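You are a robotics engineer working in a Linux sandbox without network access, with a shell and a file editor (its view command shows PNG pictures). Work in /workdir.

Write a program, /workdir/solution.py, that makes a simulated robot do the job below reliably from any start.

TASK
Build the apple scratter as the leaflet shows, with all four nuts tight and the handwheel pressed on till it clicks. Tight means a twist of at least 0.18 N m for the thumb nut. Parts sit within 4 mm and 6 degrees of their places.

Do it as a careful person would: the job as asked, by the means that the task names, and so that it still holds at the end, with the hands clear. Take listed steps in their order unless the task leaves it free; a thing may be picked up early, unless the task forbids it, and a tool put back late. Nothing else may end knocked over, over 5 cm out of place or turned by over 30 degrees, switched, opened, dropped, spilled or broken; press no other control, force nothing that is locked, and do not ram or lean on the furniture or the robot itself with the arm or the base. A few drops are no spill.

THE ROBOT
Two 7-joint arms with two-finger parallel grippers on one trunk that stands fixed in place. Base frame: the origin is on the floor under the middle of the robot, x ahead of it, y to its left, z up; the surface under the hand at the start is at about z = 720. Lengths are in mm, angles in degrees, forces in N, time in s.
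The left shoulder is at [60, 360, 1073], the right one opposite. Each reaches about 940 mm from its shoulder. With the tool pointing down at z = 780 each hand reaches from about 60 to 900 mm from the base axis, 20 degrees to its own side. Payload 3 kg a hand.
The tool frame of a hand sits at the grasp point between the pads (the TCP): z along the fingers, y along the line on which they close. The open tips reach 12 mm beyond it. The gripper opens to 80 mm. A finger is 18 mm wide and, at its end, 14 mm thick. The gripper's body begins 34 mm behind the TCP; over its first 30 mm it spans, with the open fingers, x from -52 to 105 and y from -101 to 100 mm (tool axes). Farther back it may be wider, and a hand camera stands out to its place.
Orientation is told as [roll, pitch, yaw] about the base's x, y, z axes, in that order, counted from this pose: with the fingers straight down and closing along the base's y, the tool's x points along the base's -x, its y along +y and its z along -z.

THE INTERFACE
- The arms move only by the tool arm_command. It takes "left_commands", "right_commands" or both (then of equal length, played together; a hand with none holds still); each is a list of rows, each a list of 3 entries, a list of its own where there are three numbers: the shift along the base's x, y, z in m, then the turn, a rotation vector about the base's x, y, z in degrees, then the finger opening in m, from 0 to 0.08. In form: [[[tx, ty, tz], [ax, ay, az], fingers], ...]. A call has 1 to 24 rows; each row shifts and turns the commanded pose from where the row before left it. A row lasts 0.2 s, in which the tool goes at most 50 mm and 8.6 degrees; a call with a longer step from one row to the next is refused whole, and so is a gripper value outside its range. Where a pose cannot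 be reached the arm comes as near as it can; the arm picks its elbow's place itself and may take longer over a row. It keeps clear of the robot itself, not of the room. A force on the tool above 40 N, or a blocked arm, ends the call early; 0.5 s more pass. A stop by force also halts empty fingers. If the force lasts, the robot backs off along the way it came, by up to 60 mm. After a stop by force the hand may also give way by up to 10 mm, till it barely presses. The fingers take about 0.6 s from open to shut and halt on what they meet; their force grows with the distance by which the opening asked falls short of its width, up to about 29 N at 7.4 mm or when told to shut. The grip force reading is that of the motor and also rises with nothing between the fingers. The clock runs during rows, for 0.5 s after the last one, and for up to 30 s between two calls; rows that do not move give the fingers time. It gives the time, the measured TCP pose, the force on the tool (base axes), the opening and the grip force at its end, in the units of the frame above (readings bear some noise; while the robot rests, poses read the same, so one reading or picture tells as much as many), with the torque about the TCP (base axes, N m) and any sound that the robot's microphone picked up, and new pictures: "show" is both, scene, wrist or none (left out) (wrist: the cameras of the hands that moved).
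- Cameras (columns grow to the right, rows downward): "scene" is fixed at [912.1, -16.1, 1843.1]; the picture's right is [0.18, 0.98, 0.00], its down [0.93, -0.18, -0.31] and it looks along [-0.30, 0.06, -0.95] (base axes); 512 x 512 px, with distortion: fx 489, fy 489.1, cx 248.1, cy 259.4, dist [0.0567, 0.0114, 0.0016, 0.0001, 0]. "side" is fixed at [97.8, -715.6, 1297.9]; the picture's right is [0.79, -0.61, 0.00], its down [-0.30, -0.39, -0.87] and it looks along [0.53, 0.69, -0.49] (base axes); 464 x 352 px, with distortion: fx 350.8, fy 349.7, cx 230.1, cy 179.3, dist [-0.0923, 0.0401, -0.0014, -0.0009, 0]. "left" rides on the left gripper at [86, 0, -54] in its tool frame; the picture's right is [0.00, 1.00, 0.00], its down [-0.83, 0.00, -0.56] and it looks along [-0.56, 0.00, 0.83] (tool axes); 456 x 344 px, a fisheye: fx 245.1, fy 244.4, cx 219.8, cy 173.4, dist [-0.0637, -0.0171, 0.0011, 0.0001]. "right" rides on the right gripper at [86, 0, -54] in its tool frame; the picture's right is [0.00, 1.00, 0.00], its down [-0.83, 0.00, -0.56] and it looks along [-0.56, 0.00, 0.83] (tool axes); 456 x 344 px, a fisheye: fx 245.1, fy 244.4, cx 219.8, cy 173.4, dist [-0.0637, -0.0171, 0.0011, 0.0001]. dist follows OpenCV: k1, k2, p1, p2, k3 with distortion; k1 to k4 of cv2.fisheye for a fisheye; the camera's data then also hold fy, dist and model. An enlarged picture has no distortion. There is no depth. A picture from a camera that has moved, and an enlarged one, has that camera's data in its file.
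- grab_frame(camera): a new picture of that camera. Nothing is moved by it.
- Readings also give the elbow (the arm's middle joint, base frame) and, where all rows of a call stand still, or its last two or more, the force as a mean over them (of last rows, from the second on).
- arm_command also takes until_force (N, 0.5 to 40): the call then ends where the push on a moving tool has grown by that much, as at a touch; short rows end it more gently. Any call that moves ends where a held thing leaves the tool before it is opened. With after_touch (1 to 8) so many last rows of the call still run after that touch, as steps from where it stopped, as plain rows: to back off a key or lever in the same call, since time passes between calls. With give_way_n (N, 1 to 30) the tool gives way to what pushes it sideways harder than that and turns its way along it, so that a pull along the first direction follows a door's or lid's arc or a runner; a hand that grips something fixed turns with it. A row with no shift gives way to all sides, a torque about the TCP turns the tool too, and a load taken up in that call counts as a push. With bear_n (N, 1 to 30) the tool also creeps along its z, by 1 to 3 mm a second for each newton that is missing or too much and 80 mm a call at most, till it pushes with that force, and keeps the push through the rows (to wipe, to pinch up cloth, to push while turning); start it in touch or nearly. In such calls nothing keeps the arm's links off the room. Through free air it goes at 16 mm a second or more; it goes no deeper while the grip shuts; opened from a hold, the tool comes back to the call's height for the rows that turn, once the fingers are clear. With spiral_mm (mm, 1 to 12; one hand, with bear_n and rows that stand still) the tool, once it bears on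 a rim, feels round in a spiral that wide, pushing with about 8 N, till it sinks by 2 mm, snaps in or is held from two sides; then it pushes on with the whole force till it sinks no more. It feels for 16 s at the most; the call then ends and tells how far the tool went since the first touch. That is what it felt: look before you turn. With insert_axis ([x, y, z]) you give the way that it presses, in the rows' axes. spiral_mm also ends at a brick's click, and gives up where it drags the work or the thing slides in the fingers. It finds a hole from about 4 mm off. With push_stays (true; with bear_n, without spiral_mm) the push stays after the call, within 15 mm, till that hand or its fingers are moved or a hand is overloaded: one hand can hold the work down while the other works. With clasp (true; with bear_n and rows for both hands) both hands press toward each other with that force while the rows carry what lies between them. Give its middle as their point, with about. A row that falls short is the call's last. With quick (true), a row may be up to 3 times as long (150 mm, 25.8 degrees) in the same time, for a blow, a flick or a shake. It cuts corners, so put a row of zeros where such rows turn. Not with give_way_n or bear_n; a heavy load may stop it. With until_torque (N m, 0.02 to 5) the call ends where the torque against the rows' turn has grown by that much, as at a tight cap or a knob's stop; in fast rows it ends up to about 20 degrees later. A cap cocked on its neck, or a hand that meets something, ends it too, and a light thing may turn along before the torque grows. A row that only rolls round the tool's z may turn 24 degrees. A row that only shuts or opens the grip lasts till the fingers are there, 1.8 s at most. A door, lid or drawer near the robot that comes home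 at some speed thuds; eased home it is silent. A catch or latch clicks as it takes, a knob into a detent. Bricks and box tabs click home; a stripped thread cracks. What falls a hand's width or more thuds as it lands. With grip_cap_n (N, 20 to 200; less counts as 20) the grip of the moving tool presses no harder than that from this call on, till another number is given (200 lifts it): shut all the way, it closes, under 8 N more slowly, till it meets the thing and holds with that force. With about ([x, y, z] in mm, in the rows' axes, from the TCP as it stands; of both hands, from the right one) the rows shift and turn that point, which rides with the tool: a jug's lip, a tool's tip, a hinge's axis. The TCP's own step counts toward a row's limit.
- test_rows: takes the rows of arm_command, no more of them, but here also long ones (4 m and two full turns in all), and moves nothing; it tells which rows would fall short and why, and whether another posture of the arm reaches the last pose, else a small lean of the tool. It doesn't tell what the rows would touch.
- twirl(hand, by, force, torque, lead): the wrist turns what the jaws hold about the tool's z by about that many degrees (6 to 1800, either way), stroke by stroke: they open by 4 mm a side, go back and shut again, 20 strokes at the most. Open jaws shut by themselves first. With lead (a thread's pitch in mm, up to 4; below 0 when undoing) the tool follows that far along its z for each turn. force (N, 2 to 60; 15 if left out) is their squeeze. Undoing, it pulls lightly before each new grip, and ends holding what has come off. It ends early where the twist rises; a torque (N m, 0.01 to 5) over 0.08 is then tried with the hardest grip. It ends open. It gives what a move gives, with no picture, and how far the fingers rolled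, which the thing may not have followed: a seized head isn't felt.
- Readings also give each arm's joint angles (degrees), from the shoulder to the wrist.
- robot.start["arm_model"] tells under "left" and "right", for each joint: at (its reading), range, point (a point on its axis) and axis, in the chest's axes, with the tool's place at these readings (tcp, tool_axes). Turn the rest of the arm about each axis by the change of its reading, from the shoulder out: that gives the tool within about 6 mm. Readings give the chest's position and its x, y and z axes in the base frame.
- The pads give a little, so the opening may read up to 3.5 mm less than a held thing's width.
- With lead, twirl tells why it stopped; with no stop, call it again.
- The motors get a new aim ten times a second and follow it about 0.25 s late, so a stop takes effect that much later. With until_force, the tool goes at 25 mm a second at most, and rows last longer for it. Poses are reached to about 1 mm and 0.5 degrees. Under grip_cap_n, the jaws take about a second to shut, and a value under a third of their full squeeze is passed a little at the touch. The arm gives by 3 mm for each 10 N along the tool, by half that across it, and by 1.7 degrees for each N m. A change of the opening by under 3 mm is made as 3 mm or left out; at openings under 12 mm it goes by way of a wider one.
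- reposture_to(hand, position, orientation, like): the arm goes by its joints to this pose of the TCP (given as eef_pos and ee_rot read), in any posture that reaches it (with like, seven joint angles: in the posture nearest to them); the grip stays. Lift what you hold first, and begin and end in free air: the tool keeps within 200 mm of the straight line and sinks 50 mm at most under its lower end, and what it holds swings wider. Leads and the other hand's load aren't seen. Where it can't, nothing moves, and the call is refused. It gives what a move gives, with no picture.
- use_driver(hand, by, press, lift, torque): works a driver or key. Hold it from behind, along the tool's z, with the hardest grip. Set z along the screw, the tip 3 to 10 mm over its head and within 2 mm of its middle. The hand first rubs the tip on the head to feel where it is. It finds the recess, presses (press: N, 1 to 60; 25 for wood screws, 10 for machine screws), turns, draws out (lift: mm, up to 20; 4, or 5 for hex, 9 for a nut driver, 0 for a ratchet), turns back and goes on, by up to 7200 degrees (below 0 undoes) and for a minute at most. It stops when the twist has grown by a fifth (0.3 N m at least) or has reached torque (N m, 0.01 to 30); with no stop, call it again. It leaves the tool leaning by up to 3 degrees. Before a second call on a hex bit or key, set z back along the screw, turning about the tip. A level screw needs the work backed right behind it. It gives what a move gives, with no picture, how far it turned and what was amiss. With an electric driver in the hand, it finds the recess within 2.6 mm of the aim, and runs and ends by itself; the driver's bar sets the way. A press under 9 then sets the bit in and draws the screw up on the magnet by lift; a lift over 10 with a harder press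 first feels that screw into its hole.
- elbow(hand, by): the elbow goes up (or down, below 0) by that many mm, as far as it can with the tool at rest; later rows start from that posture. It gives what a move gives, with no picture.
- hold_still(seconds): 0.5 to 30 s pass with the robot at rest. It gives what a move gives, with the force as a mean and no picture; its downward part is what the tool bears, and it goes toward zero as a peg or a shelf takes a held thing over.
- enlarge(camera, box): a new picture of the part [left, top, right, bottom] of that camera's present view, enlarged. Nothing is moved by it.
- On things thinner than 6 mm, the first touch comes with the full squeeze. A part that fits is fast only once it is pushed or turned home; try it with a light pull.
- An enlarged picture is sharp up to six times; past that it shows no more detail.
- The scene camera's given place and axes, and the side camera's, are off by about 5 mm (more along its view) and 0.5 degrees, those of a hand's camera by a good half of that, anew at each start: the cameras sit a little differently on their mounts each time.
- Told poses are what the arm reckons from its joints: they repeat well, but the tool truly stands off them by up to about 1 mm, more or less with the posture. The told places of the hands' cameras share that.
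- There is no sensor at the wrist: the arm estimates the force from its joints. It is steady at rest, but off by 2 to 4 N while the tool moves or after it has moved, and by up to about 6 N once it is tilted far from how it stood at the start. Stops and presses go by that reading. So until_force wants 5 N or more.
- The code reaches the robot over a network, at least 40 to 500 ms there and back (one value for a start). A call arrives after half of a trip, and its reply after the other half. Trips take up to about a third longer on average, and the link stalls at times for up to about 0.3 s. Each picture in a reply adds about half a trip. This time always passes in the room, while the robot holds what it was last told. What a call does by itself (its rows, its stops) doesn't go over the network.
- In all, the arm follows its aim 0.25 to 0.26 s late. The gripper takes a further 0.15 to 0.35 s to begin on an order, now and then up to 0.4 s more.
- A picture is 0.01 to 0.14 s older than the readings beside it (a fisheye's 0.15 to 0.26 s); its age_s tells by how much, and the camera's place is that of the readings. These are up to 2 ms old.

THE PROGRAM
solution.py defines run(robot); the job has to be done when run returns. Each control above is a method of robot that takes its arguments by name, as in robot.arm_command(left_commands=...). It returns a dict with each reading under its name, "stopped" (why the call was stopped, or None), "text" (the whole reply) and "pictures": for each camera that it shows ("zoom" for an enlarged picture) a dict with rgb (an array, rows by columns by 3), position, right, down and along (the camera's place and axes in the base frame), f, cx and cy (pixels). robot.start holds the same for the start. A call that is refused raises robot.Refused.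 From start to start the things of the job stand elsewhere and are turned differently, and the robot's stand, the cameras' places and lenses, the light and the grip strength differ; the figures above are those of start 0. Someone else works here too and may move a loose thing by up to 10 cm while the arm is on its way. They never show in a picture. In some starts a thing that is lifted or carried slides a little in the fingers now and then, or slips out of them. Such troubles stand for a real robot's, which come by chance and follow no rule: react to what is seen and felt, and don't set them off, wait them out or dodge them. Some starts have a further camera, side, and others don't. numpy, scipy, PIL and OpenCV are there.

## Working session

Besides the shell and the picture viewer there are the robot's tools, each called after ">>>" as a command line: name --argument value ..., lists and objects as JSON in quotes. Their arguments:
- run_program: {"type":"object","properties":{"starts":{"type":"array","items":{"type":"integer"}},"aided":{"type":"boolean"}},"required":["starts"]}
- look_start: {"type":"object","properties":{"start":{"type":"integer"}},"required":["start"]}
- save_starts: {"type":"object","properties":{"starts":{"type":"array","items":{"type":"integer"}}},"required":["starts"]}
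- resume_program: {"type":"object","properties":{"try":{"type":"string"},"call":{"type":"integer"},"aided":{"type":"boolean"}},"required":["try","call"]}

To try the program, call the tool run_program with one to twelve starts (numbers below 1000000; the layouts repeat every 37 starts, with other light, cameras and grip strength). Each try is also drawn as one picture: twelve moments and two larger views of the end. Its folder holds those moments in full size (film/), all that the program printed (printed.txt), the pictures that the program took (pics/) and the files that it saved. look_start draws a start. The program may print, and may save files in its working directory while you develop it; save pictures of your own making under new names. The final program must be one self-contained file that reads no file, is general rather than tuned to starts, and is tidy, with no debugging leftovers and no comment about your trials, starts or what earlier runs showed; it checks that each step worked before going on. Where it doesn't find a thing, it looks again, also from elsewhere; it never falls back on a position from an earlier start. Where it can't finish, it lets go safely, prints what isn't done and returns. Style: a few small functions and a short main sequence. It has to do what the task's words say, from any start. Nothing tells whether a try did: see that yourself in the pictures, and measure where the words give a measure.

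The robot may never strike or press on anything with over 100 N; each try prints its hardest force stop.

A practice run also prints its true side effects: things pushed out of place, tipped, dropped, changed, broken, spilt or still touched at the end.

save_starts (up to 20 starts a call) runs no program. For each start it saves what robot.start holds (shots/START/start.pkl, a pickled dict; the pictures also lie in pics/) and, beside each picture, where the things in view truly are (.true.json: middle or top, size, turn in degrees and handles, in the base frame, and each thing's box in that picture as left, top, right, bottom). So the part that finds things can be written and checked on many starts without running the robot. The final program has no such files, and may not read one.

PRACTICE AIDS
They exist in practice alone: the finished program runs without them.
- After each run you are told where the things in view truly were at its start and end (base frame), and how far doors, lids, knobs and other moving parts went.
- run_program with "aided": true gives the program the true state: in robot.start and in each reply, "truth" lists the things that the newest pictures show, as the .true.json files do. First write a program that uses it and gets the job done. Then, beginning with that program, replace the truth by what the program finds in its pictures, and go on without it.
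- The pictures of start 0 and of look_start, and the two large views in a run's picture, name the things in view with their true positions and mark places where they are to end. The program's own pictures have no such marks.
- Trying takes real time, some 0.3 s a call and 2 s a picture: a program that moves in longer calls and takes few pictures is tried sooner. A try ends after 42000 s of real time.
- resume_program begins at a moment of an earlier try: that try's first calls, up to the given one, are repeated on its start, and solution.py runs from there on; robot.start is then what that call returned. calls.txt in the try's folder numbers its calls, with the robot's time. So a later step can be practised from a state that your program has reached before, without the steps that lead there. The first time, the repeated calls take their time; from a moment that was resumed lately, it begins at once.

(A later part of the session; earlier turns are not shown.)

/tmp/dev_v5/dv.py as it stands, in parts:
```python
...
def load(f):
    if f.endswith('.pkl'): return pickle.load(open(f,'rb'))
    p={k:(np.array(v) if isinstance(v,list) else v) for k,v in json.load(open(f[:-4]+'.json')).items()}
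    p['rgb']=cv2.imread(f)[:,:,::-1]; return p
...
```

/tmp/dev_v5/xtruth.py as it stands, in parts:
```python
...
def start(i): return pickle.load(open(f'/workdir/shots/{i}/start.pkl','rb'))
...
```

```bash
cd /workdir; cat dev/xlog.py dev/xdrop.py; cat /tmp/steps.py /tmp/g1.py /tmp/d4.py /tmp/d5.py; cat dev/dv.py; cat /tmp/ed.py
```

```text
import pickle, time, sys, traceback
import warnings; warnings.simplefilter('ignore')
np.set_printoptions(suppress=True,precision=2,linewidth=220)
_log=open('log.txt','w',buffering=1); _S=dict(n=0,calls=0,t=0,link=None,arms=None,bench=None)
def log(*a): print(f'[{_S["calls"]} {_S["t"]:.0f}s]',*a,file=_log)
def show(m): return '(%.1f %.1f %.1f | %.1f %.1f %.1f)'%(*m[:3,3],*Rotation.from_matrix(m[:3,:3]).as_euler('xyz',degrees=True))
def draw(view,items,others=(),label=''):
    im=(255*(view.rgb[:,:,::-1]/255)**.75).astype(np.uint8).copy()
    for e in gather([view],items,others,2):
        w=e.nearest(np.zeros(e.count),max(0.4,e.pixel))[1]
        for q,k in zip(view.project(e.points),w):
            cv2.circle(im,(int(q[0]*16),int(q[1]*16)),12,(255,255,0) if k>.4 else (255,0,255),-1,cv2.LINE_AA,4)
    cv2.putText(im,label,(3,14),0,.45,(0,255,255))
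    return im
_call=Link.call
def _logged(self,name,**a):
    try: r=_call(self,name,**a)
    except self.robot.Refused as e: log('REFUSED',name,str(e)[:200]); raise
    _S['calls']+=1; _S['t']=r.get('time_s',_S['t'])
    if 'bear_n' in a: h='left' if 'left_commands' in a else 'right'; log('      BEAR',r.get(h+'_eef_pos'),r.get(h+'_force'))
    if name not in('enlarge','test_rows') and (r.get('stopped') or r.get('heard')):
        h='left' if 'left_commands' in a or a.get('hand')=='left' else 'right'
        log('     ',name,'in',[f.name for f in traceback.extract_stack()[-5:-1] if f.name not in('send','go','w')][-2:],'STOP',str(r.get('stopped'))[:160],'heard',r.get('heard'),'F',r.get(h+'_force'),'T',r.get(h+'_ft_torque'),'at',r.get(h+'_eef_pos'))
    if name=='test_rows' and 'every row' not in r['text']: log('      test_rows',r['text'][:200])
    return r
Link.call=_logged
_refine=refine
def refine(views,items,others=(),mounts=(),rounds=(1.0,0.5)):
    before=[i.pose.copy() for i in items]
    _refine(views,items,others,mounts,rounds)
    f=sys._getframe(1); who=f.f_code.co_name
    if who in('fit_turned','best_fit','judged','fit_tumbled'): return
    if who=='feel':
        L=f.f_locals
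        if L['grain']<2: return
        items=[L['best'],L['item']]; before=[L['tool']]*2; who+=' gap %.1f'%L['arm'].read('finger_gap')
        if items[1].match<items[0].match+.08: items=items[::-1]
    if who=='sight': before=[single(f.f_locals['part'].kind,f.f_locals['part'].pose,FLAT).pose]
    if who=='size_up': who='aim'; before=[f.f_locals['bench'].base,before[-1]]
    _S['n']+=1
    log(f'   #{_S["n"]} {who}',*[f'{as_step(inv(b)@i.pose)} m={i.match:.2f}/{i.seen:.2f}' for b,i in zip(before,items)],*[as_step(m.pose) for m in mounts])
    if len(views)==1: cv2.imwrite(f'd{_S["n"]:03d}.jpg',draw(views[0],items[-1:] if who.startswith('feel') else items,others,f'{_S["n"]} {who}'),[1,88])
def _wrap(name,before=None,after=None):
    real=globals()[name]
    def w(*a,**k):
        if before: before(*a,**k)
        try: r=real(*a,**k)
        except Trouble as e:
            if not getattr(e,'seen',0): e.seen=1; log('TROUBLE in',name,e); _state()
            raise
        if after: after(r,*a,**k)
        return r
    globals()[name]=w
def _state():
    b,arms=_S['bench'],_S['arms']
    if b: pickle.dump(dict(base=b.base,built=b.built,thread=b.thread,loose=[(p.kind,p.pose) for p in b.loose],fixed=[(p.kind,p.pose) for p in b.fixed],mounts=[a.mount_error.pose for a in arms],shifts=[a.shifts for a in arms],openings=[a.opening for a in arms]),open(f'state_{_S["calls"]}.pkl','wb'))
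def _co(arms,bench,m):
    _S.update(arms=arms,bench=bench); _state()
    if m.hold is None: return log(f'DRAG {m.part.kind} {m.arm.name} score {m.score:.1f} from {show(m.part.pose)} tool {show(m.tool@DOWN)} to {show(m.goal)}')
    log(f'{"FIT" if m.seat is not None else "STAGE"} {m.part.kind} {m.arm.name} score {m.score:.1f} from {show(m.part.pose)} tool {show(m.tool@DOWN)} open {m.hold.opening:.0f} l{m.hold.lean:.0f} o{m.hold.aside:.0f} c{m.hold.cant:.0f} t{m.hold.turn} to {show(m.goal)}')
_wrap('carry_out',_co)
_wrap('tighten',lambda arms,b:(_state(),log('TIGHTEN',b.built[-1][1][:2,3],[window(a,b,b.built[-1][1]) for a in arms])))
_wrap('nut_height',after=lambda r,*a:log('      height %.2f'%r))
_wrap('off_seat',after=lambda r,arm,b,seat:log('      off seat',as_step(inv(b.base@seat)@arm.tool@arm.load.grip),'F',arm.read('force')))
_wrap('close_in',after=lambda r,arms,d:log('      close_in',d,[round(float(np.dot(a.read('force'),a.way)),1) for a in arms]))
def _fl(b):
    _S['bench']=b; log('FOUND',b.missing(),'built',len(b.built),'base',show(b.base),' '.join(f'{p.kind}({p.pose[0,3]:.0f},{p.pose[1,3]:.0f},{heading(p.pose):.0f})' for p in b.loose+b.fixed))
def _keep(views): return [dict(picture={**v.lens,'rgb':np.uint8(v.rgb)},mount=v.mount_error.pose,own=[w for _,w in v.own],shares=v.shares and len(views)<4 and {k:np.uint8(255*s) for k,s in v.shares.items()}) for v in views]
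_wrap('first_survey',lambda arms:_S.update(arms=arms),after=lambda r,arms:_fl(r))
_wrap('survey',after=lambda r,arms,b,k:_fl(b))
def _gs(r,b,kind,views):
    _S['bench']=b; _state(); log('GUESSES',kind,' '.join(f'{g.score:.2f}({g.place[0,3]:.0f},{g.place[1,3]:.0f},{g.place[2,3]-TABLE:.0f},{tilt(g.look.rest):.0f})' for g in r[:7]))
    pickle.dump(_keep(views),open(f'views_{_S["calls"]}.pkl','wb'))
_wrap('guesses',after=_gs)
def _bf(r,b,kind,gs,views):
    log('BEST',kind,show(r.where),'m=%.2f/%.2f'%(r.match,r.seen)); pickle.dump(_keep(views),open(f'close_{_S["calls"]}.pkl','wb'))
    ims=[cv2.resize(draw(v,[r],b.bodies(),kind),(340,340)) for v in views]; cv2.imwrite(f'best_{_S["calls"]}.jpg',np.hstack(ims))
_wrap('best_fit',after=_bf)
_st=Arm.straighten
def _st2(self):
    j=self.read('joint angles')[2]; t=self.tool; _st(self)
    if abs(j)>25 and t[2,3]<1000 or abs(self.read('joint angles')[2])>10 or self.off(t)>5: log('      drift %.0f -> %.0f'%(j,self.read('joint angles')[2]),'z %.0f'%t[2,3],np.round(self.read('joint angles')),self.posture(t).joints.round())
Arm.straighten=_st2
for _n in ('next_move','lay_down','park','travel','pick','drag'): _wrap(_n)
_run=run
def run(robot):
    t=time.process_time()
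    try: _run(robot)
    except Exception as e: log('CRASH',traceback.format_exc()); print('CRASH',repr(e)[:100])
    log('END cpu %.0f'%(time.process_time()-t))


RATE=dict(dish=.2,cheek=.35,bush=.25,board=.25,drum=.6,rail=.25,hopper=.3,nut=.2,wheel=.3)
_rng=None; _dropped=collections.Counter()
_travel=travel
def travel(arm,bench,goal):
    global _rng
    if _rng is None: _rng=np.random.default_rng(int(abs(bench.base[0,3]*7+bench.base[1,3]*13)))
    k=arm.load and arm.load.kind
    if not k or _dropped[k] or _S["t"]>3300 or _rng.random()>RATE[k] or any(f.name=='put_back' for f in traceback.extract_stack()): return _travel(arm,bench,goal)
    _dropped[k]+=1
    router=Router(arm,bench); poses=[arm.tool]
    for p in router.best(arm.tool,goal): poses+=arm.path(poses[-1],p,router.pace)
    n=int(min(len(poses)-3,_rng.integers(2,22))); n=max(n,1)
    rows=arm.rows(poses[1:n+3])
    for r in rows[-2:]: r[2]=min(80,arm.load.gap+12)/1000
    arm.link.call('arm_command',**{arm.name+'_commands':rows}); arm.opening=min(80,arm.load.gap+12)
    log('SLIP',k,n,show(poses[n]@arm.load.grip)); print('SLIP',k,flush=True)
    arm.link.call('hold_still',seconds=1); arm.opening=0; arm.load=None
    raise Trouble('harness slip')
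import re,sys
for f in sys.argv[1:]:
    print('==',f); cur=''
    for l in open(f'/workdir/runs/{f}/log.txt'):
        m=re.match(r'\[(\d+) (\d+)s\] +(.*)',l)
        if not m: continue
        c,t,r=m.groups(); w=r.split()
        if w[0] in('FIT','STAGE','TIGHTEN','DRAG'):
            if cur: print(cur)
            cur=f'{c} {t}s {w[0][0]} {w[1]} {w[2][0]} {w[4] if w[0]!="TIGHTEN" else ""}'
        elif w[0]=='TROUBLE': cur+=' !!'+r[11:].split(' ',1)[1][:45]
        elif w[0][0]=='#':
            ms=re.findall(r'm=([\d.]+)',r); vs=[[float(x) for x in v.split()] for v in re.findall(r'\[([^\]]*)\]',r)]
            if w[1]=='sight': cur+=f' | sight {ms[0]}'
            if w[1]=='feel':
                k=1; big=max(map(abs,vs[k])); cur+=f' f{ms[k][1:]}'+(f'({big:.1f})' if big>1.2 else '')
            if w[1]=='aim': cur+=f' a{ms[0][1:]}'+(f'({max(map(abs,vs[0])):.1f})' if max(map(abs,vs[0]))>1.5 else '')
            if w[1]=='confirm': cur+=f' seen {ms[1]} '+' '.join('%.1f'%(b-a) for a,b in zip(vs[0][:3],vs[1][:3]))
        elif w[0] in('BEST','SLIP','BEAR','drift','CRASH','REFUSED'): cur+=' {'+r[:70 if w[0]=='BEST' else 14 if w[0]!='REFUSED' else 60]+'}'
        elif w[0]=='off': cur+=' <%.1f>'%float(re.findall(r'\[([^\]]*)\]',r)[0].split()[2])
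        elif 'STOP' in w and 'twirl' not in r: cur+=' S' if 'as much as was asked' in r else ' STOP:'+re.sub(r'stopped in row (\d+) \(\w+ hand\): ',r'r\1 ',r[r.index('STOP')+5:])[:28]
    print(cur)
exec(open('/workdir/dev/dv.py').read()); exec(open('/workdir/dev/xtruth.py').read())
def views_of(f):
    out=[]
    for v in pickle.load(open(f,'rb')):
        m=Item([],v['mount'],np.zeros(6)); w=View(v['picture'],m,80); w.rgb=np.float32(v['picture']['rgb']); w.shares={k:np.float32(s)/255 for k,s in v['shares'].items()} if v.get('shares') else None; out.append(w)
    return out
def state(f):
    st=pickle.load(open(f,'rb')); b=Bench(st['base'],st['built'],[Part(*p) for p in st['loose']],[Part(*p) for p in st['fixed']]); return b
def last(run,what,n=10**9):
    return max((f for f in glob.glob(f'/workdir/runs/{run}/{what}_*.pkl') if int(f[:-4].split('_')[-1])<=n),key=lambda f:int(f[:-4].split('_')[-1]))
if sys.argv[0].endswith('g1.py'):
  for run,kind in (('022_start57','dish'),('022_start37','wheel'),('022_start40','nut')):
    b=state(last(run,'state')); v=views_of(last(run,'views'))
    if kind=='nut': print([p.pose[:2,3].round() for p in b.loose if p.kind=='nut']); b.loose=[p for p in b.loose if p.kind!='nut' or p.pose[0,3]<750]
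    else: b.loose=[p for p in b.loose if p.kind!=kind]
    t=time.time(); G=guesses(b,kind,v); print(run,kind,len(v),f'{time.time()-t:.0f}s',' '.join(f'{g.score:.2f}({g.place[0,3]:.0f},{g.place[1,3]:.0f},{g.place[2,3]-TABLE:.0f},{tilt(g.look.rest):.0f})' for g in G[:8]))
    if G:
        near=[g for g in G if np.linalg.norm(g.place[:2,3]-G[0].place[:2,3])<15+.6*SHAPES[kind].size]; t=time.time()
        vv=sorted(v,key=lambda w:-trust(w,G[0].place[None,:3,3])[0])[:4]
        r=best_fit(b,kind,near,vv); print('   ',show(r.where),show(inv(b.base)@r.where),'%.2f/%.2f'%(r.match,r.seen),f'{time.time()-t:.0f}s')
exec(open('/tmp/p6.py').read()); exec(open('/tmp/g1.py').read())
import warnings; warnings.simplefilter('ignore')
for run,kind in ((26,'drum'),(21,'drum'),(10,'rail'),(17,'cheek'),(12,'nut')):
    b=state(last(f'027_start{run}','state'))
    for p in b.loose:
        if p.kind==kind:
            print(run,kind,show(p.pose),'fit %.1f'%best_fitting(arms,b,[p]).score,'fetch %.1f'%best_fetching(arms,b,p).score,'drag %.1f'%best_drag(arms,b,p).score, [(q.kind,q.pose[:2,3].round()) for q in b.things(p) if np.linalg.norm((q.pose-p.pose)[:2,3])<200])
exec(open('/tmp/p6.py').read()); exec(open('/tmp/g1.py').read())
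import warnings; warnings.simplefilter('ignore')
for run,kind,n in ((17,'cheek',9999),):
    b=state(last(f'027_start{run}','state',n))
    for p in b.loose: p.pose=nearest_rest(p.kind,p.pose)
    print(run,[show(p.pose) for p in b.loose if p.kind==kind][-1]); t=time.time()
    while STEPS[len(b.built)]!=kind:
        k=STEPS[len(b.built)]; b.loose.remove([p for p in b.loose if p.kind==k][0]); b.built.append((k,b.free_seats(k)[0]))
    for k in range(4):
        try: m=next_move(arms,b)
        except Trouble as e: print('    ',e); break
        print('    ','FIT' if m.seat is not None else '',desc(m),'->',show(m.goal),'%.0fs'%(time.time()-t)); b.loose.remove(m.part)
        if m.seat is not None:
            b.built.append((m.part.kind,m.seat))
            if not any(p.kind==kind for p in b.loose): break
        else: b.loose.append(Part(m.part.kind,nearest_rest(m.part.kind,settled(m.part.shape,m.goal))))
import glob,pickle,json,sys,time,os
for _f in sorted(glob.glob('/workdir/dev/[a-w]_*.py')): exec(compile(open(_f).read(),_f,'exec'))
np.set_printoptions(suppress=True,precision=2,linewidth=200)
def load(f):
    if f.endswith('.pkl'): return pickle.load(open(f,'rb'))
    p={k:(np.array(v) if isinstance(v,list) else v) for k,v in json.load(open(f[:-4]+'.json')).items()}
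    p['rgb']=cv2.imread(f)[:,:,::-1]; return p
def tile(ims,cols,out='/tmp/a.png'):
    H=max(i.shape[0] for i in ims);W=max(i.shape[1] for i in ims)
    o=np.zeros((H*((len(ims)+cols-1)//cols),W*cols,3),np.uint8)
    for k,i in enumerate(ims): o[k//cols*H:k//cols*H+i.shape[0],k%cols*W:k%cols*W+i.shape[1]]=i
    cv2.imwrite(out,o)
def draw(view,items,others=(),scale=1,label='',gamma=0.75):
    im=(255*(view.rgb[:,:,::-1]/255)**gamma).astype(np.uint8).copy()
    if scale!=1: im=cv2.resize(im,None,fx=scale,fy=scale,interpolation=cv2.INTER_CUBIC)
    for e in gather([view],items,others,2):
        w=e.nearest(np.zeros(e.count),max(0.4,e.pixel))[1]
        for q,k in zip((view.project(e.points)+.5)*scale-.5,w):
            cv2.circle(im,(int(q[0]*16),int(q[1]*16)),14,(255,255,0) if k>.4 else (255,0,255),-1,cv2.LINE_AA,4)
    cv2.putText(im,label,(3,14),0,.45,(0,255,255))
    return im
def ortho(view,frame,half,size=540,grid=10,label='',gamma=0.7):
    s=size/(2*half); u=(np.arange(size)+.5)/s-half
    U,V=np.meshgrid(u,-u)
    im=view.sample(carry(frame,np.dstack([U,V,0*U])))[:,:,::-1]
    im=np.clip(255*(im/255.)**gamma,0,255).astype(np.uint8).copy()
    for g in np.arange(-(half//grid)*grid,half+1,grid):
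        for g2 in np.arange(-(half//grid)*grid,half+1,grid):
            cv2.circle(im,(int((g+half)*s),int((g2+half)*s)),1,(255,255,0) if g and g2 else (255,0,255),-1)
        if g%(2*grid)==0:
            cv2.putText(im,'%d'%g,(int((g+half)*s)-8,size-3),0,.35,(0,255,255)); cv2.putText(im,'%d'%g,(0,int((half-g)*s)+3),0,.35,(0,255,255))
    cv2.putText(im,label,(30,14),0,.5,(0,0,255))
    return im
def show(m): return '(%.1f %.1f %.1f | %.2f %.2f %.2f)'%(*m[:3,3],*Rotation.from_matrix(m[:3,:3]).as_euler('xyz',degrees=True))
def sub(f,a,b,n=1):
    f='/workdir/dev/'+f; s=open(f).read(); assert s.count(a)>=1,(f,a); open(f,'w').write(s.replace(a,b,n))
```

```bash
cd /workdir; for s in 4 8 7 18 26; do echo == $s; grep -n -i -B3 -A1 "falls short" runs/028_start$s/log.txt | cut -c1-220 | head -40; done
```

```text
== 4
103-[502 1167s]    #49 sight [ 0.18  0.58  0.03 -0.   -0.    0.16] m=0.85/0.31
104-[502 1167s] FIT cheek right score 2.9 from (484.7 -464.2 815.0 | -90.0 -0.0 -134.8) tool (547.1 -526.2 838.0 | -38.0 90.0 -82.8) open 30 l0 o0 c0 t0 to (630.9 -11.9 741.1 | 0.0 0.0 -91.8)
105-[510 1184s]       drift 10 -> 11 z 946 [-35.  81.  11.  26.  32. 157.  42.] [-32.  79.   0.  27.  38. 158.  37.]
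106:[512 1187s] TROUBLE in travel the right hand falls short
107-[538 1233s]    #50 survey [ 0.03  0.26 -0.12  0.    0.    0.1 ] m=0.74/1.34
108-[538 1233s] FOUND [] built 2 base (633.0 48.0 721.0 | 0.0 0.0 -91.7) hopper(655,-302,-2) board(600,309,0) board(600,349,-0) drum(792,274,-90) rail(624,-121,120) rail(376,59,132) wheel(825,-215,110) bush(483,-308,69) 
109-[538 1233s] FIT cheek right score -1.1 from (484.7 -464.2 815.0 | -90.0 -0.0 -134.8) tool (547.1 -526.2 838.0 | -38.0 90.0 -82.8) open 30 l0 o0 c0 t0 to (631.3 -12.0 741.0 | 0.0 0.0 -91.7)
110-[544 1249s]       drift 14 -> 14 z 941 [-35.  81.  14.  25.  29. 156.  42.] [-31.  80.   0.  27.  37. 157.  36.]
111:[546 1251s] TROUBLE in travel the right hand falls short
112-[574 1296s]    #51 survey [ 0.08 -0.38  0.02  0.    0.   -0.05] m=0.70/3.58
113-[574 1296s] FOUND [] built 2 base (632.7 48.0 721.0 | 0.0 0.0 -91.7) hopper(655,-302,-2) board(600,309,0) board(600,349,-0) drum(792,274,-90) rail(624,-121,120) rail(376,59,132) wheel(825,-215,110) bush(483,-308,69) 
114-[574 1296s] FIT cheek right score -5.1 from (484.7 -464.2 815.0 | -90.0 -0.0 -134.8) tool (547.1 -526.2 838.0 | -38.0 90.0 -82.8) open 30 l0 o0 c0 t0 to (630.8 -12.0 741.0 | 0.0 0.0 -91.7)
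115-[576 1305s]       drift -33 -> 0 z 956 [-16.  30.   0.  98.  24. 103.   6.] [-16.  30.   0.  98.  24. 103.   6.]
116:[579 1311s] TROUBLE in travel the right hand falls short
117-[603 1360s]    #52 survey [ 0.1  -0.06 -0.48  0.    0.   -0.06] m=0.72/2.74
== 8
166-[647 1252s]       drift -24 -> -24 z 888 [ 30. -22. -24. 174. -82.  33.  41.] [  7. -21.   0. 174. -77.  25.  39.]
167-[650 1261s]       drift -59 -> -0 z 868 [ -7. -31.  -0. 156.  14.  48.  12.] [ -0.  -6.   0. 165.  40.  15. -10.]
168-[658 1280s]       drift -41 -> -2 z 898 [-68. -14.  -2. 162.  68. 102.  29.] [-64.   8.   0. 174.  72.  89.  -3.]
169:[660 1285s] TROUBLE in travel the left hand falls short
170-[687 1328s]    #93 survey [-0.61 -0.59  0.71  0.   -0.    0.35] m=0.66/2.20
171-[687 1328s] FOUND [] built 6 base (593.2 -74.4 719.7 | 0.0 0.0 -92.1) hopper(637,-420,150) drum(742,175,-90) rail(593,-258,90) rail(357,-74,2) nut(781,-250,0) nut(379,141,-135) nut(420,-98,-180) nut(441,-359,-0) whee
172-[687 1328s] FIT board left score 3.0 from (367.7 251.5 773.4 | -135.3 90.0 0.0) tool (318.0 300.7 798.4 | -135.3 90.0 0.0) open 22 l0 o0 c0 t0 to (555.2 -73.0 779.7 | 0.0 0.0 87.9)
173-[696 1352s]       drift -41 -> -3 z 899 [-67. -14.  -3. 162.  68. 102.  29.] [-64.   7.   0. 174.  71.  89.  -3.]
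174:[698 1357s] TROUBLE in travel the left hand falls short
175-[725 1409s]    #94 survey [ 0.79 -0.17 -0.23 -0.   -0.    0.08] m=0.67/2.16
176-[725 1409s] FOUND [] built 6 base (593.0 -75.2 719.5 | 0.0 0.0 -92.1) hopper(637,-420,150) drum(742,175,-90) rail(593,-258,90) rail(357,-74,2) nut(781,-250,0) nut(379,141,-135) nut(420,-98,-180) nut(441,-359,-0) whee
177-[725 1409s] FIT board left score -1.0 from (367.7 251.5 773.4 | -135.3 90.0 0.0) tool (318.0 300.7 798.4 | -135.3 90.0 0.0) open 22 l0 o0 c0 t0 to (555.0 -73.8 779.5 | 0.0 0.0 87.9)
178-[733 1436s]       drift -45 -> -4 z 899 [-67. -14.  -4. 162.  68. 102.  29.] [-64.   8.   0. 174.  71.  89.  -3.]
179:[735 1440s] TROUBLE in travel the left hand falls short
180-[762 1487s]    #95 survey [-0.2  -0.14  0.22  0.   -0.    0.08] m=0.67/2.53
181-[762 1487s] FOUND [] built 6 base (592.9 -75.0 719.7 | 0.0 0.0 -92.0) hopper(637,-420,150) drum(742,175,-90) rail(593,-258,90) rail(357,-74,2) nut(781,-250,0) nut(379,141,-135) nut(420,-98,-180) nut(441,-359,-0) whee
182-[762 1487s] FIT board left score -5.0 from (367.7 251.5 773.4 | -135.3 90.0 0.0) tool (318.0 300.7 798.4 | -135.3 90.0 0.0) open 22 l0 o0 c0 t0 to (554.9 -73.7 779.7 | 0.0 0.0 88.0)
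183-[773 1513s]       drift -39 -> -2 z 899 [-68. -14.  -2. 162.  68. 102.  29.] [-64.   7.   0. 174.  72.  89.  -3.]
184:[775 1518s] TROUBLE in travel the left hand falls short
185-[803 1567s]    #96 survey [-0.66 -0.52  0.06  0.   -0.    0.1 ] m=0.65/0.85
== 7
124-[580 1252s]       arm_command in ['lay_down'] STOP stopped in row 8 (left hand): the force on the tool changed by as much as was asked; the commanded pose now lies on the row's line, as far along as the tool got hear
125-[583 1256s]    #74 sight [-0.35 -0.3  -0.05  0.   -0.   -0.63] m=0.75/0.59
126-[583 1256s] FIT board left score 6.6 from (599.6 299.3 727.9 | -0.0 0.0 -0.3) tool (599.6 299.3 797.9 | -0.0 0.0 -0.3) open 22 l0 o0 c0 t0 to (666.6 20.6 779.5 | 0.0 0.0 -86.6)
127:[585 1262s] TROUBLE in travel the left hand falls short
128-[611 1317s]    #75 survey [-0.34  0.42 -0.17  0.    0.   -0.07] m=0.64/2.07
== 18
192-[1239 2881s]       arm_command in ['lay_down'] STOP stopped in row 8 (right hand): the force on the tool changed by as much as was asked; the commanded pose now lies on the row's line, as far along as the tool go hea
193-[1242 2885s]    #73 sight [-0.21 -0.48  0.25  0.   -0.   -0.4 ] m=0.89/0.31
194-[1242 2885s] FIT cheek left score 8.2 from (440.1 89.5 815.3 | -90.0 0.0 179.6) tool (439.5 1.5 838.3 | 179.2 90.0 88.9) open 30 l0 o0 c0 t0 to (638.8 46.8 739.9 | 0.0 0.0 -93.6)
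195:[1254 2920s] TROUBLE in travel the left hand falls short
196-[1281 2963s]    #74 survey [ 0.11 -0.53  0.05  0.    0.   -0.03] m=0.69/3.34
--
205-[1389 3217s] BEST nut (630.3 44.3 756.9 | -97.3 -90.0 0.0) m=0.04/1.27
206-[1389 3217s] FOUND ['nut'] built 2 base (641.8 106.7 719.4 | 0.0 0.0 -93.7) hopper(689,-188,19) board(601,361,-0) board(601,401,-0) drum(792,325,-91) rail(479,-109,110) bush(414,-279,30) nut(680,520,-135) nut(340,0,0
207-[1389 3217s] FIT cheek left score 8.0 from (440.1 89.5 815.3 | -90.0 0.0 179.6) tool (439.5 1.5 838.3 | 179.2 90.0 88.9) open 30 l0 o0 c0 t0 to (638.0 46.9 739.4 | 0.0 0.0 -93.7)
208:[1395 3247s] TROUBLE in travel the left hand falls short
209-[1421 3300s]    #76 survey [-0.29 -0.2  -0.42  0.   -0.   -0.03] m=0.73/2.70
== 26
342-[1325 3019s] FIT hopper right score 10.2 from (771.2 -271.7 734.6 | 1.6 10.2 38.4) tool (779.0 -267.3 783.8 | 1.6 10.2 38.4) open 80 l0 o0 c0 t0 to (685.2 -38.6 861.0 | 0.0 0.0 88.9)
343-[1329 3032s]    #195 aim [-0.96 -0.32 -1.61 -0.01 -0.02 -0.1 ] m=0.78/0.19
344-[1333 3039s]    #196 sight [-0.89  0.36 -0.15  0.    0.   -0.1 ] m=0.72/0.59
345:[1339 3053s] TROUBLE in pick the right hand falls short
346-[1365 3100s]    #197 survey [-0.57  0.17 -0.   -0.   -0.    0.12] m=0.71/0.66
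--
350-[1376 3122s] FIT hopper right score 7.4 from (769.6 -268.9 734.0 | 1.5 10.3 37.7) tool (777.4 -264.5 783.1 | 1.5 10.3 37.7) open 80 l0 o0 c0 t0 to (685.1 -38.6 860.5 | 0.0 0.0 88.9)
351-[1379 3133s]    #198 aim [-1.07 -0.07 -1.06 -0.01 -0.02 -0.11] m=0.79/0.19
352-[1383 3140s]    #199 sight [-1.    0.58  0.05  0.    0.   -0.1 ] m=0.72/0.59
353:[1389 3154s] TROUBLE in pick the right hand falls short
354-[1414 3196s]    #200 survey [-0.09  0.06  0.46  0.   -0.    0.11] m=0.67/1.67
```

```bash
cd /workdir; cat /tmp/p6.py; python3 - <<'E'
import pickle,glob
f=sorted(glob.glob('shots/*/start.pkl'))[0]
s=pickle.load(open(f,'rb'))
for h in ('left','right'): print(h,s['arm_model'][h]['range'])
E
sed -n 96,106p runs/028_start4/log.txt | cut -c1-260; sed -n 505,515p runs/028_start4/calls.txt | cut -c1-400
```

```text
exec(open('/workdir/dev/dv.py').read()); exec(open('/workdir/dev/xtruth.py').read())
arms=fake_arms()
def desc(m):
    h=m.hold
    if h is None: return f'DRAG {m.part.kind}({m.part.pose[0,3]:.0f},{m.part.pose[1,3]:.0f}){m.arm.name[0]} {m.score:.1f} by {(m.goal-m.part.pose)[:2,3].round()} tool {show(m.tool@DOWN)}'
    return f'{m.part.kind}({m.part.pose[0,3]:.0f},{m.part.pose[1,3]:.0f}){m.arm.name[0]} {m.score:.1f}'+''.join(f' {k}{v:.0f}' for k,v in (('l',h.lean),('o',h.aside),('c',h.cant),('t',h.turn)) if v)+(' spoke' if h.width==7.4 else '')
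def plan(b,moves=None):
    t=time.time(); line=''; n=0; worst=0
    try:
      while len(b.built)<16 and n<30:
        t1=time.time(); m=next_move(arms,b); n+=1; worst=max(worst,time.time()-t1)
        b.loose.remove(m.part)
        if moves is not None: moves.append((m._replace(arm=m.arm.name),b.copy()))
        if m.seat is None:
            b.loose.append(Part(m.part.kind,settled(m.part.shape,m.goal))); line+=f' @{len(b.built)}[{desc(m)}]' if m.score<5 or len(b.built) or m.hold is None else f' {m.part.kind[0]}'
        else:
            b.built.append((m.part.kind,m.seat))
            if m.score<2: line+=f' FIT[{desc(m)}]'
    except Trouble as e: line+=f' TROUBLE {e}'
    return line+f' {time.time()-t:.0f}s/{worst:.0f}'
if __name__=='__main__' and sys.argv[0].endswith('p6.py'):
  for i in map(int,sys.argv[1:]):
    moves=[]; print(i,plan(bench_of(i),moves),flush=True)
    pickle.dump([(m.arm,m.part.kind,m.part.pose,m.hold and tuple(m.hold),m.tool,m.goal,m.seat,b.base,b.built,[(p.kind,p.pose) for p in b.loose],[(p.kind,p.pose) for p in b.fixed]) for m,b in moves],open(f'/tmp/moves{i}.pkl','wb'))
left [[-164.0, 164.0], [-99.0, 99.0], [-164.0, 164.0], [6.0, 174.0], [-164.0, 164.0], [-33.0, 179.0], [-209.0, 119.0]]
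right [[-164.0, 164.0], [-99.0, 99.0], [-164.0, 164.0], [6.0, 174.0], [-164.0, 164.0], [-33.0, 179.0], [-209.0, 119.0]]
[473 1087s] FOUND [] built 2 base (632.8 48.1 721.1 | 0.0 0.0 -91.8) hopper(655,-302,-2) board(600,309,0) board(600,349,-0) drum(792,274,-90) rail(624,-121,120) rail(376,59,132) wheel(825,-215,110) bush(483,-308,69) nut(708,259,0) bush(421,-80,0) nut(401,-199,
[473 1087s] STAGE cheek right score 8.0 from (444.0 173.3 730.9 | -73.6 -90.0 0.0) tool (432.9 210.9 739.9 | -0.0 -0.0 16.4) open 80 l0 o0 c0 t90 to (484.6 -464.6 815.0 | -90.0 0.0 -135.0)
[477 1107s]       drift 34 -> 1 z 931 [ 35.  -5.   1. 147.   0.  37.  26.] [ 36.  -4.   0. 147.   0.  37.  27.]
[480 1111s]    #46 sight [-0.03  0.55  0.02  0.   -0.    0.03] m=0.87/0.31
[488 1126s]    #47 feel gap 77.7 [ 0.45 -0.18  0.44  0.05 -0.17 -0.09] m=0.91/0.13 [ 0.45 -0.18  0.44  0.05 -0.17 -0.09] m=0.91/0.13
[496 1156s]    #48 feel gap 77.7 [ 0.02  0.23  0.12 -0.03 -0.16 -0.13] m=0.89/0.13 [ 0.02  0.23  0.12 -0.03 -0.16 -0.13] m=0.89/0.13
[499 1164s]       arm_command in ['lay_down'] STOP stopped in row 9 (right hand): the force on the tool changed by as much as was asked; the commanded pose now lies on the row's line, as far along as the tool go heard None F [-2.2, -6.8, 1.1] T [0.2, 0.7, 0.43
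[502 1167s]    #49 sight [ 0.18  0.58  0.03 -0.   -0.    0.16] m=0.85/0.31
[502 1167s] FIT cheek right score 2.9 from (484.7 -464.2 815.0 | -90.0 -0.0 -134.8) tool (547.1 -526.2 838.0 | -38.0 90.0 -82.8) open 30 l0 o0 c0 t0 to (630.9 -11.9 741.1 | 0.0 0.0 -91.8)
[510 1184s]       drift 10 -> 11 z 946 [-35.  81.  11.  26.  32. 157.  42.] [-32.  79.   0.  27.  38. 158.  37.]
[512 1187s] TROUBLE in travel the right hand falls short
505 1178.0 s arm_command
506 1179.3 s reposture_to
507 1181.4 s arm_command
508 1182.5 s reposture_to
509 1183.5 s reposture_to
510 1184.5 s reposture_to
511 1185.5 s arm_command
512 1186.6 s arm_command
513 1188.2 s arm_command
514 1192.8 s arm_command
515 1194.3 s reposture_to
```

```bash
cd /workdir; ls runs/028_start4 | grep -v '^d[0-9]' | head -50; python3 /tmp/steps.py 028_start0 028_start3 028_start6 028_start11 028_start20 | cut -c1-260
```

```text
best_226.jpg
best_367.jpg
best_416.jpg
best_473.jpg
calls.txt
close_226.pkl
close_367.pkl
close_416.pkl
close_473.pkl
film
film.png
log.txt
pics
printed.txt
solution.py
state_112.pkl
state_140.pkl
state_168.pkl
state_187.pkl
state_213.pkl
state_226.pkl
state_258.pkl
state_307.pkl
state_324.pkl
state_348.pkl
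state_367.pkl
state_376.pkl
state_400.pkl
state_416.pkl
state_431.pkl
state_458.pkl
state_473.pkl
state_502.pkl
state_512.pkl
state_538.pkl
state_546.pkl
state_56.pkl
state_574.pkl
state_579.pkl
state_603.pkl
state_626.pkl
state_651.pkl
state_675.pkl
state_699.pkl
state_84.pkl
views_213.pkl
views_348.pkl
views_400.pkl
views_458.pkl
== 028_start0
54 98s S cheek r 11.2 {drift 30 -> -0} | sight 0.91 f.87 STOP:None heard thud F [1.7, -0.5 {SLIP cheek 6 (} !!harness slip {drift 57 -> 1 } {BEST cheek (510.4 163.3 720.9 | 0.0 -0.0 -79.7) m=0.86/1.69}
111 245s S nut l 9.6 | sight 0.86 f.54 f.55 S | sight 0.85
133 301s S rail l 9.6 | sight 0.88 f.94(1.6) f.95 S | sight 0.91
154 347s S nut l 7.8 | sight 0.84 f.92(1.3) STOP:r7 the held thing left the t !!the left hand was stopped: stopped in row 7 ( {BEST nut (787.0 -2.5 720.8 | 0.0 -0.0 -0.0) m=0.81/1.39}
202 438s S nut l 7.8 | sight 0.84 f.92 STOP:r7 the held thing left the t !!the left hand was stopped: stopped in row 7 ( {BEST nut (787.3 -1.8 720.7 | 0.0 -0.0 -0.0) m=0.80/1.38}
259 556s S nut l 7.8 | sight 0.87 f.91 f.93 S | sight 0.92
291 635s S nut r 7.5 | sight 0.82 f.55 f.58 S | sight 0.89
322 702s F dish l 7.7 | sight 0.71 f.88 f.90 a.78 a.71 a.71 f.89 <2.0> S f.86 <-0.3> seen 0.91 0.3 -0.2 -0.2
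364 789s F cheek r 8.5 {drift 30 -> 13} | sight 0.88 f.91 f.88 a.79 a.78 a.78 f.88 <137.5> f.85 <-0.4> seen 0.88 0.2 -0.6 -0.2
409 882s F cheek l 5.2 | sight 0.90 f.45(11.5) !!the cheek has turned in the fingers f.45(11.6) !!the cheek has turned in the fingers S {drift 39 -> 4 } {BEST cheek (573.2 237.4 720.7 | -0.0 0.0 89.5) m=0.86/1.69}
471 1001s F cheek l 6.4 | sight 0.92 f.90 f.89 a.74 a.73 a.73 f.88 <137.5> f.86 <0.7> seen 0.88 -0.1 0.3 -0.2
503 1073s F bush r 5.9 {drift 18 -> 18} | sight 0.87 f.85(1.2) {SLIP bush 20 (} !!harness slip {BEST bush (613.0 -8.6 806.3 | 0.0 -0.0 -103.8) m=0.10/1.00} {BEST bush (540.8 -119.2 735.6 | 80.5 -88.3 42.3) m=0.72/0.97} {BEST bush (633.9 108.0 822.0 | -0.0 -0.0
646 1408s F bush l 5.4 {drift 45 -> 1 } | sight 0.91 f.90 f.91 a.78 a.76 a.77 f.89 <21.8> f.96 <0.3> seen 0.76 0.6 -0.3 -0.3 !!no way to take a bush to its place {BEST bush (628.7 104.3 805.9 | 0.0 0.0 -102.8) m=0.13/1.01} {drift -16 -> -} {BEST bush (598.1 32
== 028_start3
53 84s S nut r 9.0 | sight 0.88 f.93 f.91 S | sight 0.86
84 164s S wheel r 7.1 {drift -49 -> -} | sight 0.67 f.63 {SLIP wheel 4 (} !!harness slip {BEST wheel (814.4 -239.5 722.0 | -0.0 0.0 143.5) m=0.70/1.95}
138 264s S rail r 11.4 | sight 0.86 f.92(1.4) f.94 S | sight 0.94
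162 326s S nut r 3.6 | sight 0.83 f.86(1.8) STOP:None heard thud F [1.1, 0.0, {SLIP nut 14 (7} !!harness slip {BEST nut (877.3 -125.2 728.7 | 0.0 -67.0 -129.9) m=0.65/1.38}
217 425s S nut l 2.2 | sight 0.83 f.90 f.94 S | sight 0.88
248 508s F dish l 5.2 {drift 14 -> 14} | sight 0.82 f.86 {drift 19 -> 19} f.84 a.77 a.74 a.72 f.82 <0.3> f.82 <-0.4> seen 0.90 0.6 0.9 -0.4
291 583s F cheek r 9.4 {drift 31 -> 7 } | sight 0.83 f.89 STOP:None heard thud F [1.3, 1.6, {SLIP cheek 17 } !!harness slip {drift 41 -> 1 } {BEST cheek (585.6 79.5 755.2 | -20.7 -10.6 -27.1) m=0.84/1.60}
348 680s F cheek r 9.5 {drift 31 -> 6 } | sight 0.90 f.82 f.84 a.70 a.73 a.71 f.85 <136.5> f.86 <1.0> seen 0.89 0.9 0.3 -0.2
394 774s F cheek r 8.4 | sight 0.28 !!the cheek is not where it was {drift 51 -> 3 } {BEST cheek (612.1 201.4 725.3 | -0.2 34.7 90.9) m=0.78/1.76} !!no way to take a cheek to its place !!no way to take a cheek to its place !!no way to take a cheek to its place
== 028_start6
54 106s S nut r 11.1 | sight 0.83 f.88 f.91 S | sight 0.89
82 203s S rail r 10.3 | sight 0.88 f.93 f.96 S | sight 0.93
103 269s S cheek r 9.5 | sight 0.88 f.84 f.85 S | sight 0.88
125 337s S nut r 8.8 | sight 0.86 f.90 f.93 S | sight 0.87
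149 393s S bush r 5.6 {drift 11 -> 11} | sight 0.85 f.85(2.3) STOP:r7 the held thing left the t !!the right hand was stopped: stopped in row 7  {BEST bush (667.7 -228.8 721.3 | -0.0 0.0 33.0) m=0.79/1.37}
199 509s S rail r 5.0 | sight 0.61 f.60 f.72 S | sight 0.58
226 597s F dish l 7.1 | sight 0.71 f.69 {SLIP dish 11 (} !!harness slip {BEST dish (551.8 382.8 720.5 | -0.0 0.0 126.8) m=0.74/2.06}
281 715s F dish l 5.6 | sight 0.75 f.76 f.77 a.72 a.77 a.75 f.75 <1.5> f.81 <-0.2> seen 0.83 0.3 -0.2 -0.4
315 789s F cheek r 8.5 | sight 0.91 f.89 f.88 a.73 a.73 a.73 f.89 <136.8> S f.86 <0.1> seen 0.90 0.6 -0.2 -0.3
363 898s F cheek l 4.9 | sight 0.86 f.40(9.7) !!the cheek has turned in the fingers f.39(9.8) !!the cheek has turned in the fingers S {BEST cheek (521.3 -217.4 720.5 | 0.0 -0.0 -90.4) m=0.82/1.72}
426 1027s F cheek l 3.7 | sight 0.87 f.78 STOP:None heard thud F [0.5, 1.3, {SLIP cheek 15 } !!harness slip {BEST cheek (664.8 -122.1 847.0 | 0.0 0.0 177.9) m=0.12/1.48} {BEST cheek (645.0 -159.1 730.2 | 0.5 67.0 -71.2) m=0.83/1.80} !!no way to take a cheek to
== 028_start11
54 85s S nut l 10.9 | sight 0.83 f.91 {SLIP nut 4 (71} !!harness slip {BEST nut (712.1 7.7 720.2 | 0.0 -0.0 -0.0) m=0.81/1.45}
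107 200s S cheek l 10.9 | sight 0.89 f.87 f.86 | sight 0.87
135 256s S nut l 10.9 | sight 0.84 f.92 f.93 | sight 0.86
158 300s S wheel r 10.4 | sight 0.14 !!the wheel is not where it was {BEST wheel (867.7 -340.5 721.6 | 0.0 0.0 95.6) m=0.71/1.94}
204 380s S wheel r 8.7 | sight 0.63 f.78 f.76 | sight 0.75
228 438s F dish l 5.7 | sight 0.84 f.86 f.79 a.77 a.73 a.72 f.77 <1.4> f.76 <-0.1> seen 0.83 0.8 0.2 -0.4
269 514s F cheek r 7.5 {drift 34 -> 7 } | sight 0.89 f.91 {SLIP cheek 7 (} !!harness slip {drift 36 -> 1 } {BEST cheek (621.3 167.4 719.3 | -0.0 0.0 81.0) m=0.85/1.74}
326 616s F cheek r 8.1 {drift 13 -> 13} | sight 0.89 f.88 f.87 a.77 a.76 a.75 f.87 <137.4> f.80 <-1.2> seen 0.90 0.4 0.2 -0.4
368 701s F cheek l 4.6 | sight 0.80 f.85 f.86 a.73(2.2) a.76 a.75 S f.85 <140.6> <140.6> f.85 a.74 a.75 f.84 <137.5> S f.86 <0.6> seen 0.84 1.5 -0.5 0.5
425 803s F bush l 5.9 | sight 0.92 f.89 STOP:None heard thud F [-0.9, -0. {SLIP bush 14 (} !!harness slip {drift 13 -> 13} {drift -12 -> -} {BEST bush (471.0 -96.3 721.1 | -0.0 0.0 93.1) m=0.77/1.24}
483 892s S bush l 4.8 {drift 44 -> 1 } | sight 0.91 f.68(5.8) f.77 S | sight 0.46 !!the bush is not where it was {drift 44 -> 2 } {BEST bush (408.5 221.1 720.1 | -0.0 0.0 99.0) m=0.71/1.73}
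553 1053s F bush r 5.9 {drift 41 -> 0 } | sight 0.90 f.89 f.90 a.73 a.73 a.72 f.89 <22.5> f.99 <0.5> seen 0.82 0.3 -0.1 0.0
591 1149s F bush r 2.7 {drift -12 -> -} | sight 0.87 f.88 f.92 a.76 a.75 a.75 f.91 <22.4> S f.98 <0.0> seen 0.76 0.2 0.3 -0.1
633 1217s F board l 6.7 | sight 0.86 f.96 f.89 a.73(2.1) a.74 a.73 f.90 <57.9> S f.91(1.2) <0.5> seen 0.90 -0.7 0.1 0.1
674 1289s F board l 6.6 | sight 0.87 f.95 f.88 a.71 a.72 a.72 f.90 <55.7> f.89 <-0.2> seen 0.90 0.2 0.1 0.1
711 1352s F drum l 7.5 | sight 0.63 f.73(3.3) STOP:None heard thud F [0.2, 0.7, {SLIP drum 21 (} !!harness slip {drift 49 -> 3 } {BEST drum (529.7 140.2 747.9 | -0.0 -0.0 20.8) m=0.71/1.69}
765 1441s F drum r 8.7 | sight 0.70 f.74(3.2) f.78 a.71 a.75 a.75 f.80 <29.9> f.78 <0.6> seen 0.76 -0.7 -1.1 -0.2
815 1556s F rail r 4.9 | sight 0.71 f.92 {SLIP rail 15 (} !!harness slip {BEST rail (640.8 -136.1 733.9 | -7.6 -4.3 -12.9) m=0.85/2.06}
866 1642s F rail r 4.9 | sight 0.81 f.92 f.95 a.75 a.76 a.76 f.95 <37.7> S f.91 <0.7> seen 0.87 0.4 0.2 0.1
908 1724s F rail l 4.9 | sight 0.10 !!the rail is not where it was {BEST rail (761.3 45.9 720.0 | -0.0 0.0 170.5) m=0.84/1.71}
959 1813s F rail l 4.9 | sight 0.89 f.92 f.92 a.75 a.74 a.75 f.92 <37.2> S f.93 <0.6> seen 0.87 -0.1 0.0 0.8
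997 1883s F hopper r 6.5 {drift 22 -> 22} {drift 25 -> 2 } a.80(1.6) | sight 0.78 f.58 {SLIP hopper 5 } !!harness slip {BEST hopper (678.5 -303.7 719.8 | -0.0 0.0 27.9) m=0.78/1.63}
1056 1978s F hopper r 7.4 a.80 | sight 0.78 f.57 f.69 a.76 a.75 a.77 f.72 <15.0> S f.61 <0.7> seen 0.73 1.0 0.9 0.2
1101 2056s F nut r 9.3 | sight 0.81 f.91 f.93 a.71 a.72 a.71 S <7.5> f.91 <7.4>
1137 2122s T [ 6 
1166 2271s F nut l 6.1 {drift 27 -> 1 } | sight 0.86 f.92 f.89 a.70(2.8) a.72 a.70 <7.5> f.89 <7.7> S f.90 <7.7>
1201 2333s T [-60. 8 
1229 2467s F nut r 5.0 | sight 0.83 f.91 f.93 a.77(2.0) a.77 a.76 <7.7> f.93 <7.5> S f.94 <7.4>
1270 2537s T [-60. - 
1299 2691s F nut r 2.5 | sight 0.31 !!the nut is not where it was {BEST nut (782.5 -12.4 720.5 | -0.0 -0.0 0.0) m=0.78/1.41}
1343 2762s S nut r 8.9 | sight 0.81 f.93(1.3) f.93 | sight 0.85
1366 2808s F nut r 4.5 | sight 0.84 f.91 f.91 a.70 a.73 a.72 S <7.6> f.92 <7.6>
1402 2874s T [60. 8 
1431 3018s F wheel l 6.8 {drift 27 -> 4 } | sight 0.72 f.80(1.4) STOP:None heard thud F [0.1, -0.5 {SLIP wheel 20 } !!harness slip {BEST wheel (888.0 -604.9 753.3 | -174.8 -21.5 -3.6) m=0.79/1.37}
1490 3120s D wheel r 5.3 | sight 0.71 !!the fingertips do not get at the wheel {BEST wheel (887.9 -600.0 753.4 | 174.6 -21.7 0.2) m=0.79/1.48}
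1533 3223s D wheel r 5.4 | sight 0.70 !!the fingertips do not get at the wheel {BEST wheel (888.1 -608.2 752.6 | -175.3 -21.5 -4.0) m=0.80/1.37}
1577 3321s D wheel r 5.2 | sight 0.73 !!the fingertips do not get at the wheel {BEST wheel (890.1 -603.5 752.6 | 174.7 -21.4 -0.4) m=0.80/1.49}
1621 3411s D wheel r 5.2 | sight 0.78 S {BEAR [781.8, -} {BEAR [773.3, -} STOP:r4 the force on the tool pas | sight 0.05 !!the wheel is not where it was {BEST wheel (890.4 -605.8 753.8 | 175.0 -21.6 -0.3) m=0.77/1.48}
1667 3506s D wheel r 5.2 | sight 0.67 S {BEAR [794.5, -} {BEAR [787.1, -} | sight 0.18 !!the wheel is not where it was {BEST wheel (819.9 -484.5 753.5 | 175.0 -21.7 -4.3) m=0.80/1.49} !!no way to take a wheel to its place !!no way to take a wheel to its place 
== 028_start20
55 91s S cheek l 10.0 | sight 0.92 f.83 f.86 S | sight 0.90
75 149s S bush r 9.2 | sight 0.85 f.90(2.3) f.90(2.8) S | sight 0.90
105 210s S nut l 9.1 | sight 0.82 STOP:r8 the held thing left the t !!the left hand was stopped: stopped in row 8 ( {BEST nut (829.6 58.2 742.2 | 180.0 0.0 -177.3) m=0.65/1.89}
161 323s S rail r 7.6 | sight 0.89 S S !!the hand does not get at the rail {BEST rail (290.5 -247.5 720.2 | -0.0 -0.0 51.7) m=0.89/1.65}
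213 433s S nut r 7.5 | sight 0.82 f.89(1.9) f.91 S | sight 0.87
233 476s S rail r 7.4 | sight 0.88 f.93 f.90 | sight 0.95
253 517s F dish l 4.3 {drift -10 -> -} | sight 0.83 f.82 f.89 a.81 a.78 a.78 f.87 <1.2> f.86 <-0.3> seen 0.86 -0.0 -1.0 -0.5
296 598s F cheek l 8.1 | sight 0.87 f.87 {SLIP cheek 21 } !!harness slip {BEST cheek (623.5 226.3 720.0 | 0.0 0.0 155.8) m=0.80/1.41}
354 702s F cheek l 7.2 | sight 0.88 f.90 f.84 a.71 a.70 a.72 f.84 <136.8> S f.87 <-0.4> seen 0.90 1.2 -0.6 -0.1
395 785s F cheek l 5.6 | sight 0.90 f.86 f.87 a.69 a.69 a.69 f.89 <137.2> f.85 <-0.0> seen 0.86 -0.3 -0.3 -0.3
434 861s F bush r 5.9 | sight 0.88 f.88 STOP:None heard thud F [-1.8, -0. {SLIP bush 17 (} !!harness slip {BEST bush (606.4 -56.8 733.8 | 149.3 -90.0 0.0) m=0.74/0.73}
490 955s F bush l 5.9 {drift 36 -> -1} | sight 0.91 f.90 f.90(1.9) a.70 a.70 a.71 f.89 <21.7> S f.97 <0.0> seen 0.82 -0.3 -0.0 -0.6
534 1058s S hopper r 7.2 | sight 0.79 f.84 f.79 S | sight 0.74
559 1120s S nut r 11.0 | sight 0.78 f.89 f.89 S | sight 0.82
583 1173s S hopper l 7.4 {drift 34 -> 10} | sight 0.78 f.83 {drift -12 -> -} f.76 S | sight 0.70
619 1259s D bush r 4.8 | sight 0.89 S {BEAR [559.5, -} | sight 0.92
631 1301s S bush r 12.1 | sight 0.29 !!the bush is not where it was {BEST bush (561.3 -124.8 736.9 | 90.0 0.0 61.9) m=0.70/1.36}
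675 1373s S bush r 13.7 | sight 0.94 f.96 f.96 | sight 0.89
704 1465s F bush l 5.9 {drift 28 -> -0} | sight 0.90 f.90 f.91 a.68 a.68 a.69 f.90 <22.6> S f.96 <0.6> seen 0.72 -0.3 0.1 -0.2
739 1531s F board l 6.0 | sight 0.85 f.97 f.91 a.71 a.72 a.73 f.92 <55.9> f.90 <0.6> seen 0.88 0.1 0.6 -0.2
776 1598s F board l 6.0 | sight 0.86 f.94 f.92 a.77 a.76 a.78 f.94 <57.0> S f.89 <0.2> seen 0.92 -0.1 0.6 0.0
817 1672s F drum l 9.7 | sight 0.73 f.69(1.4) {SLIP drum 13 (} !!harness slip {BEST drum (645.1 201.3 748.2 | -0.0 0.0 -0.8) m=0.76/1.61}
871 1766s S drum l 5.1 | sight 0.74 f.75 f.79 S | sight 0.62
895 1835s F drum l 8.9 | sight 0.66 f.83(1.6) f.75 a.74 a.71 a.73 f.79 <32.1> f.79 <0.6> seen 0.74 1.3 0.5 -0.7
935 1906s F rail r 4.9 | sight 0.93 f.95 f.92 a.69 a.70 a.70 f.93 <36.9> S f.93 <0.5> seen 0.90 -0.3 0.2 0.3
976 1982s F rail r 3.9 | sight 0.89 f.89 f.90 a.73 a.72 a.72 f.89 <37.8> S f.84 <0.7> seen 0.79 -0.3 1.1 -0.4
1019 2063s F hopper l 6.8 a.74 | sight 0.72 f.61 f.67 a.80 a.79 a.79 S f.68 <19.1> <19.1> f.67 a.79 a.80 S f.68 <19.2> <19.2> f.67 a.80 a.79 S f.66 <18.6> <18.6> f.66 a.82 a.80 S f.67 <18.8> <18.8> f.66 a.80 a.81 S f.66 <19.6> <19.6> f.64 a.82 a.83 f.66 <15.3>
1126 2239s F nut r 7.4 | sight 0.80 f.91 STOP:None heard thud F [1.6, 1.8, {SLIP nut 13 (7} !!harness slip {BEST nut (719.4 -148.8 733.3 | 138.0 -90.0 0.0) m=0.73/1.43}
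1181 2336s S nut r 3.8 | sight 0.86 f.89 f.88 S | sight 0.84
1204 2382s F nut r 7.9 | sight 0.81 f.90 f.92 a.68 a.70 a.70 S <8.0> f.93 <8.2>
1244 2460s T [60. 8 
1289 2719s F nut r 7.8 | sight 0.85 f.91 f.91 a.66 a.66 a.67 S <10.3> {BEAR [542.1, -} STOP:r4 it sank and bears again,  <7.6> a.67(2.8) f.93 <7.8>
1325 2790s T [ 6 
1357 2950s F nut r 5.4 | sight 0.82 f.90 f.90 a.66(1.8) a.70 a.70 S <8.0> f.91 <8.2>
1390 3014s T [-60. -  !!no way to take a nut to its place !!no way to take a nut to its place !!no way to take a nut to its place !!no way to take a nut to its place !!no way to take a nut to its place !!no way to take a nut to its place !!no way to take a nut
```

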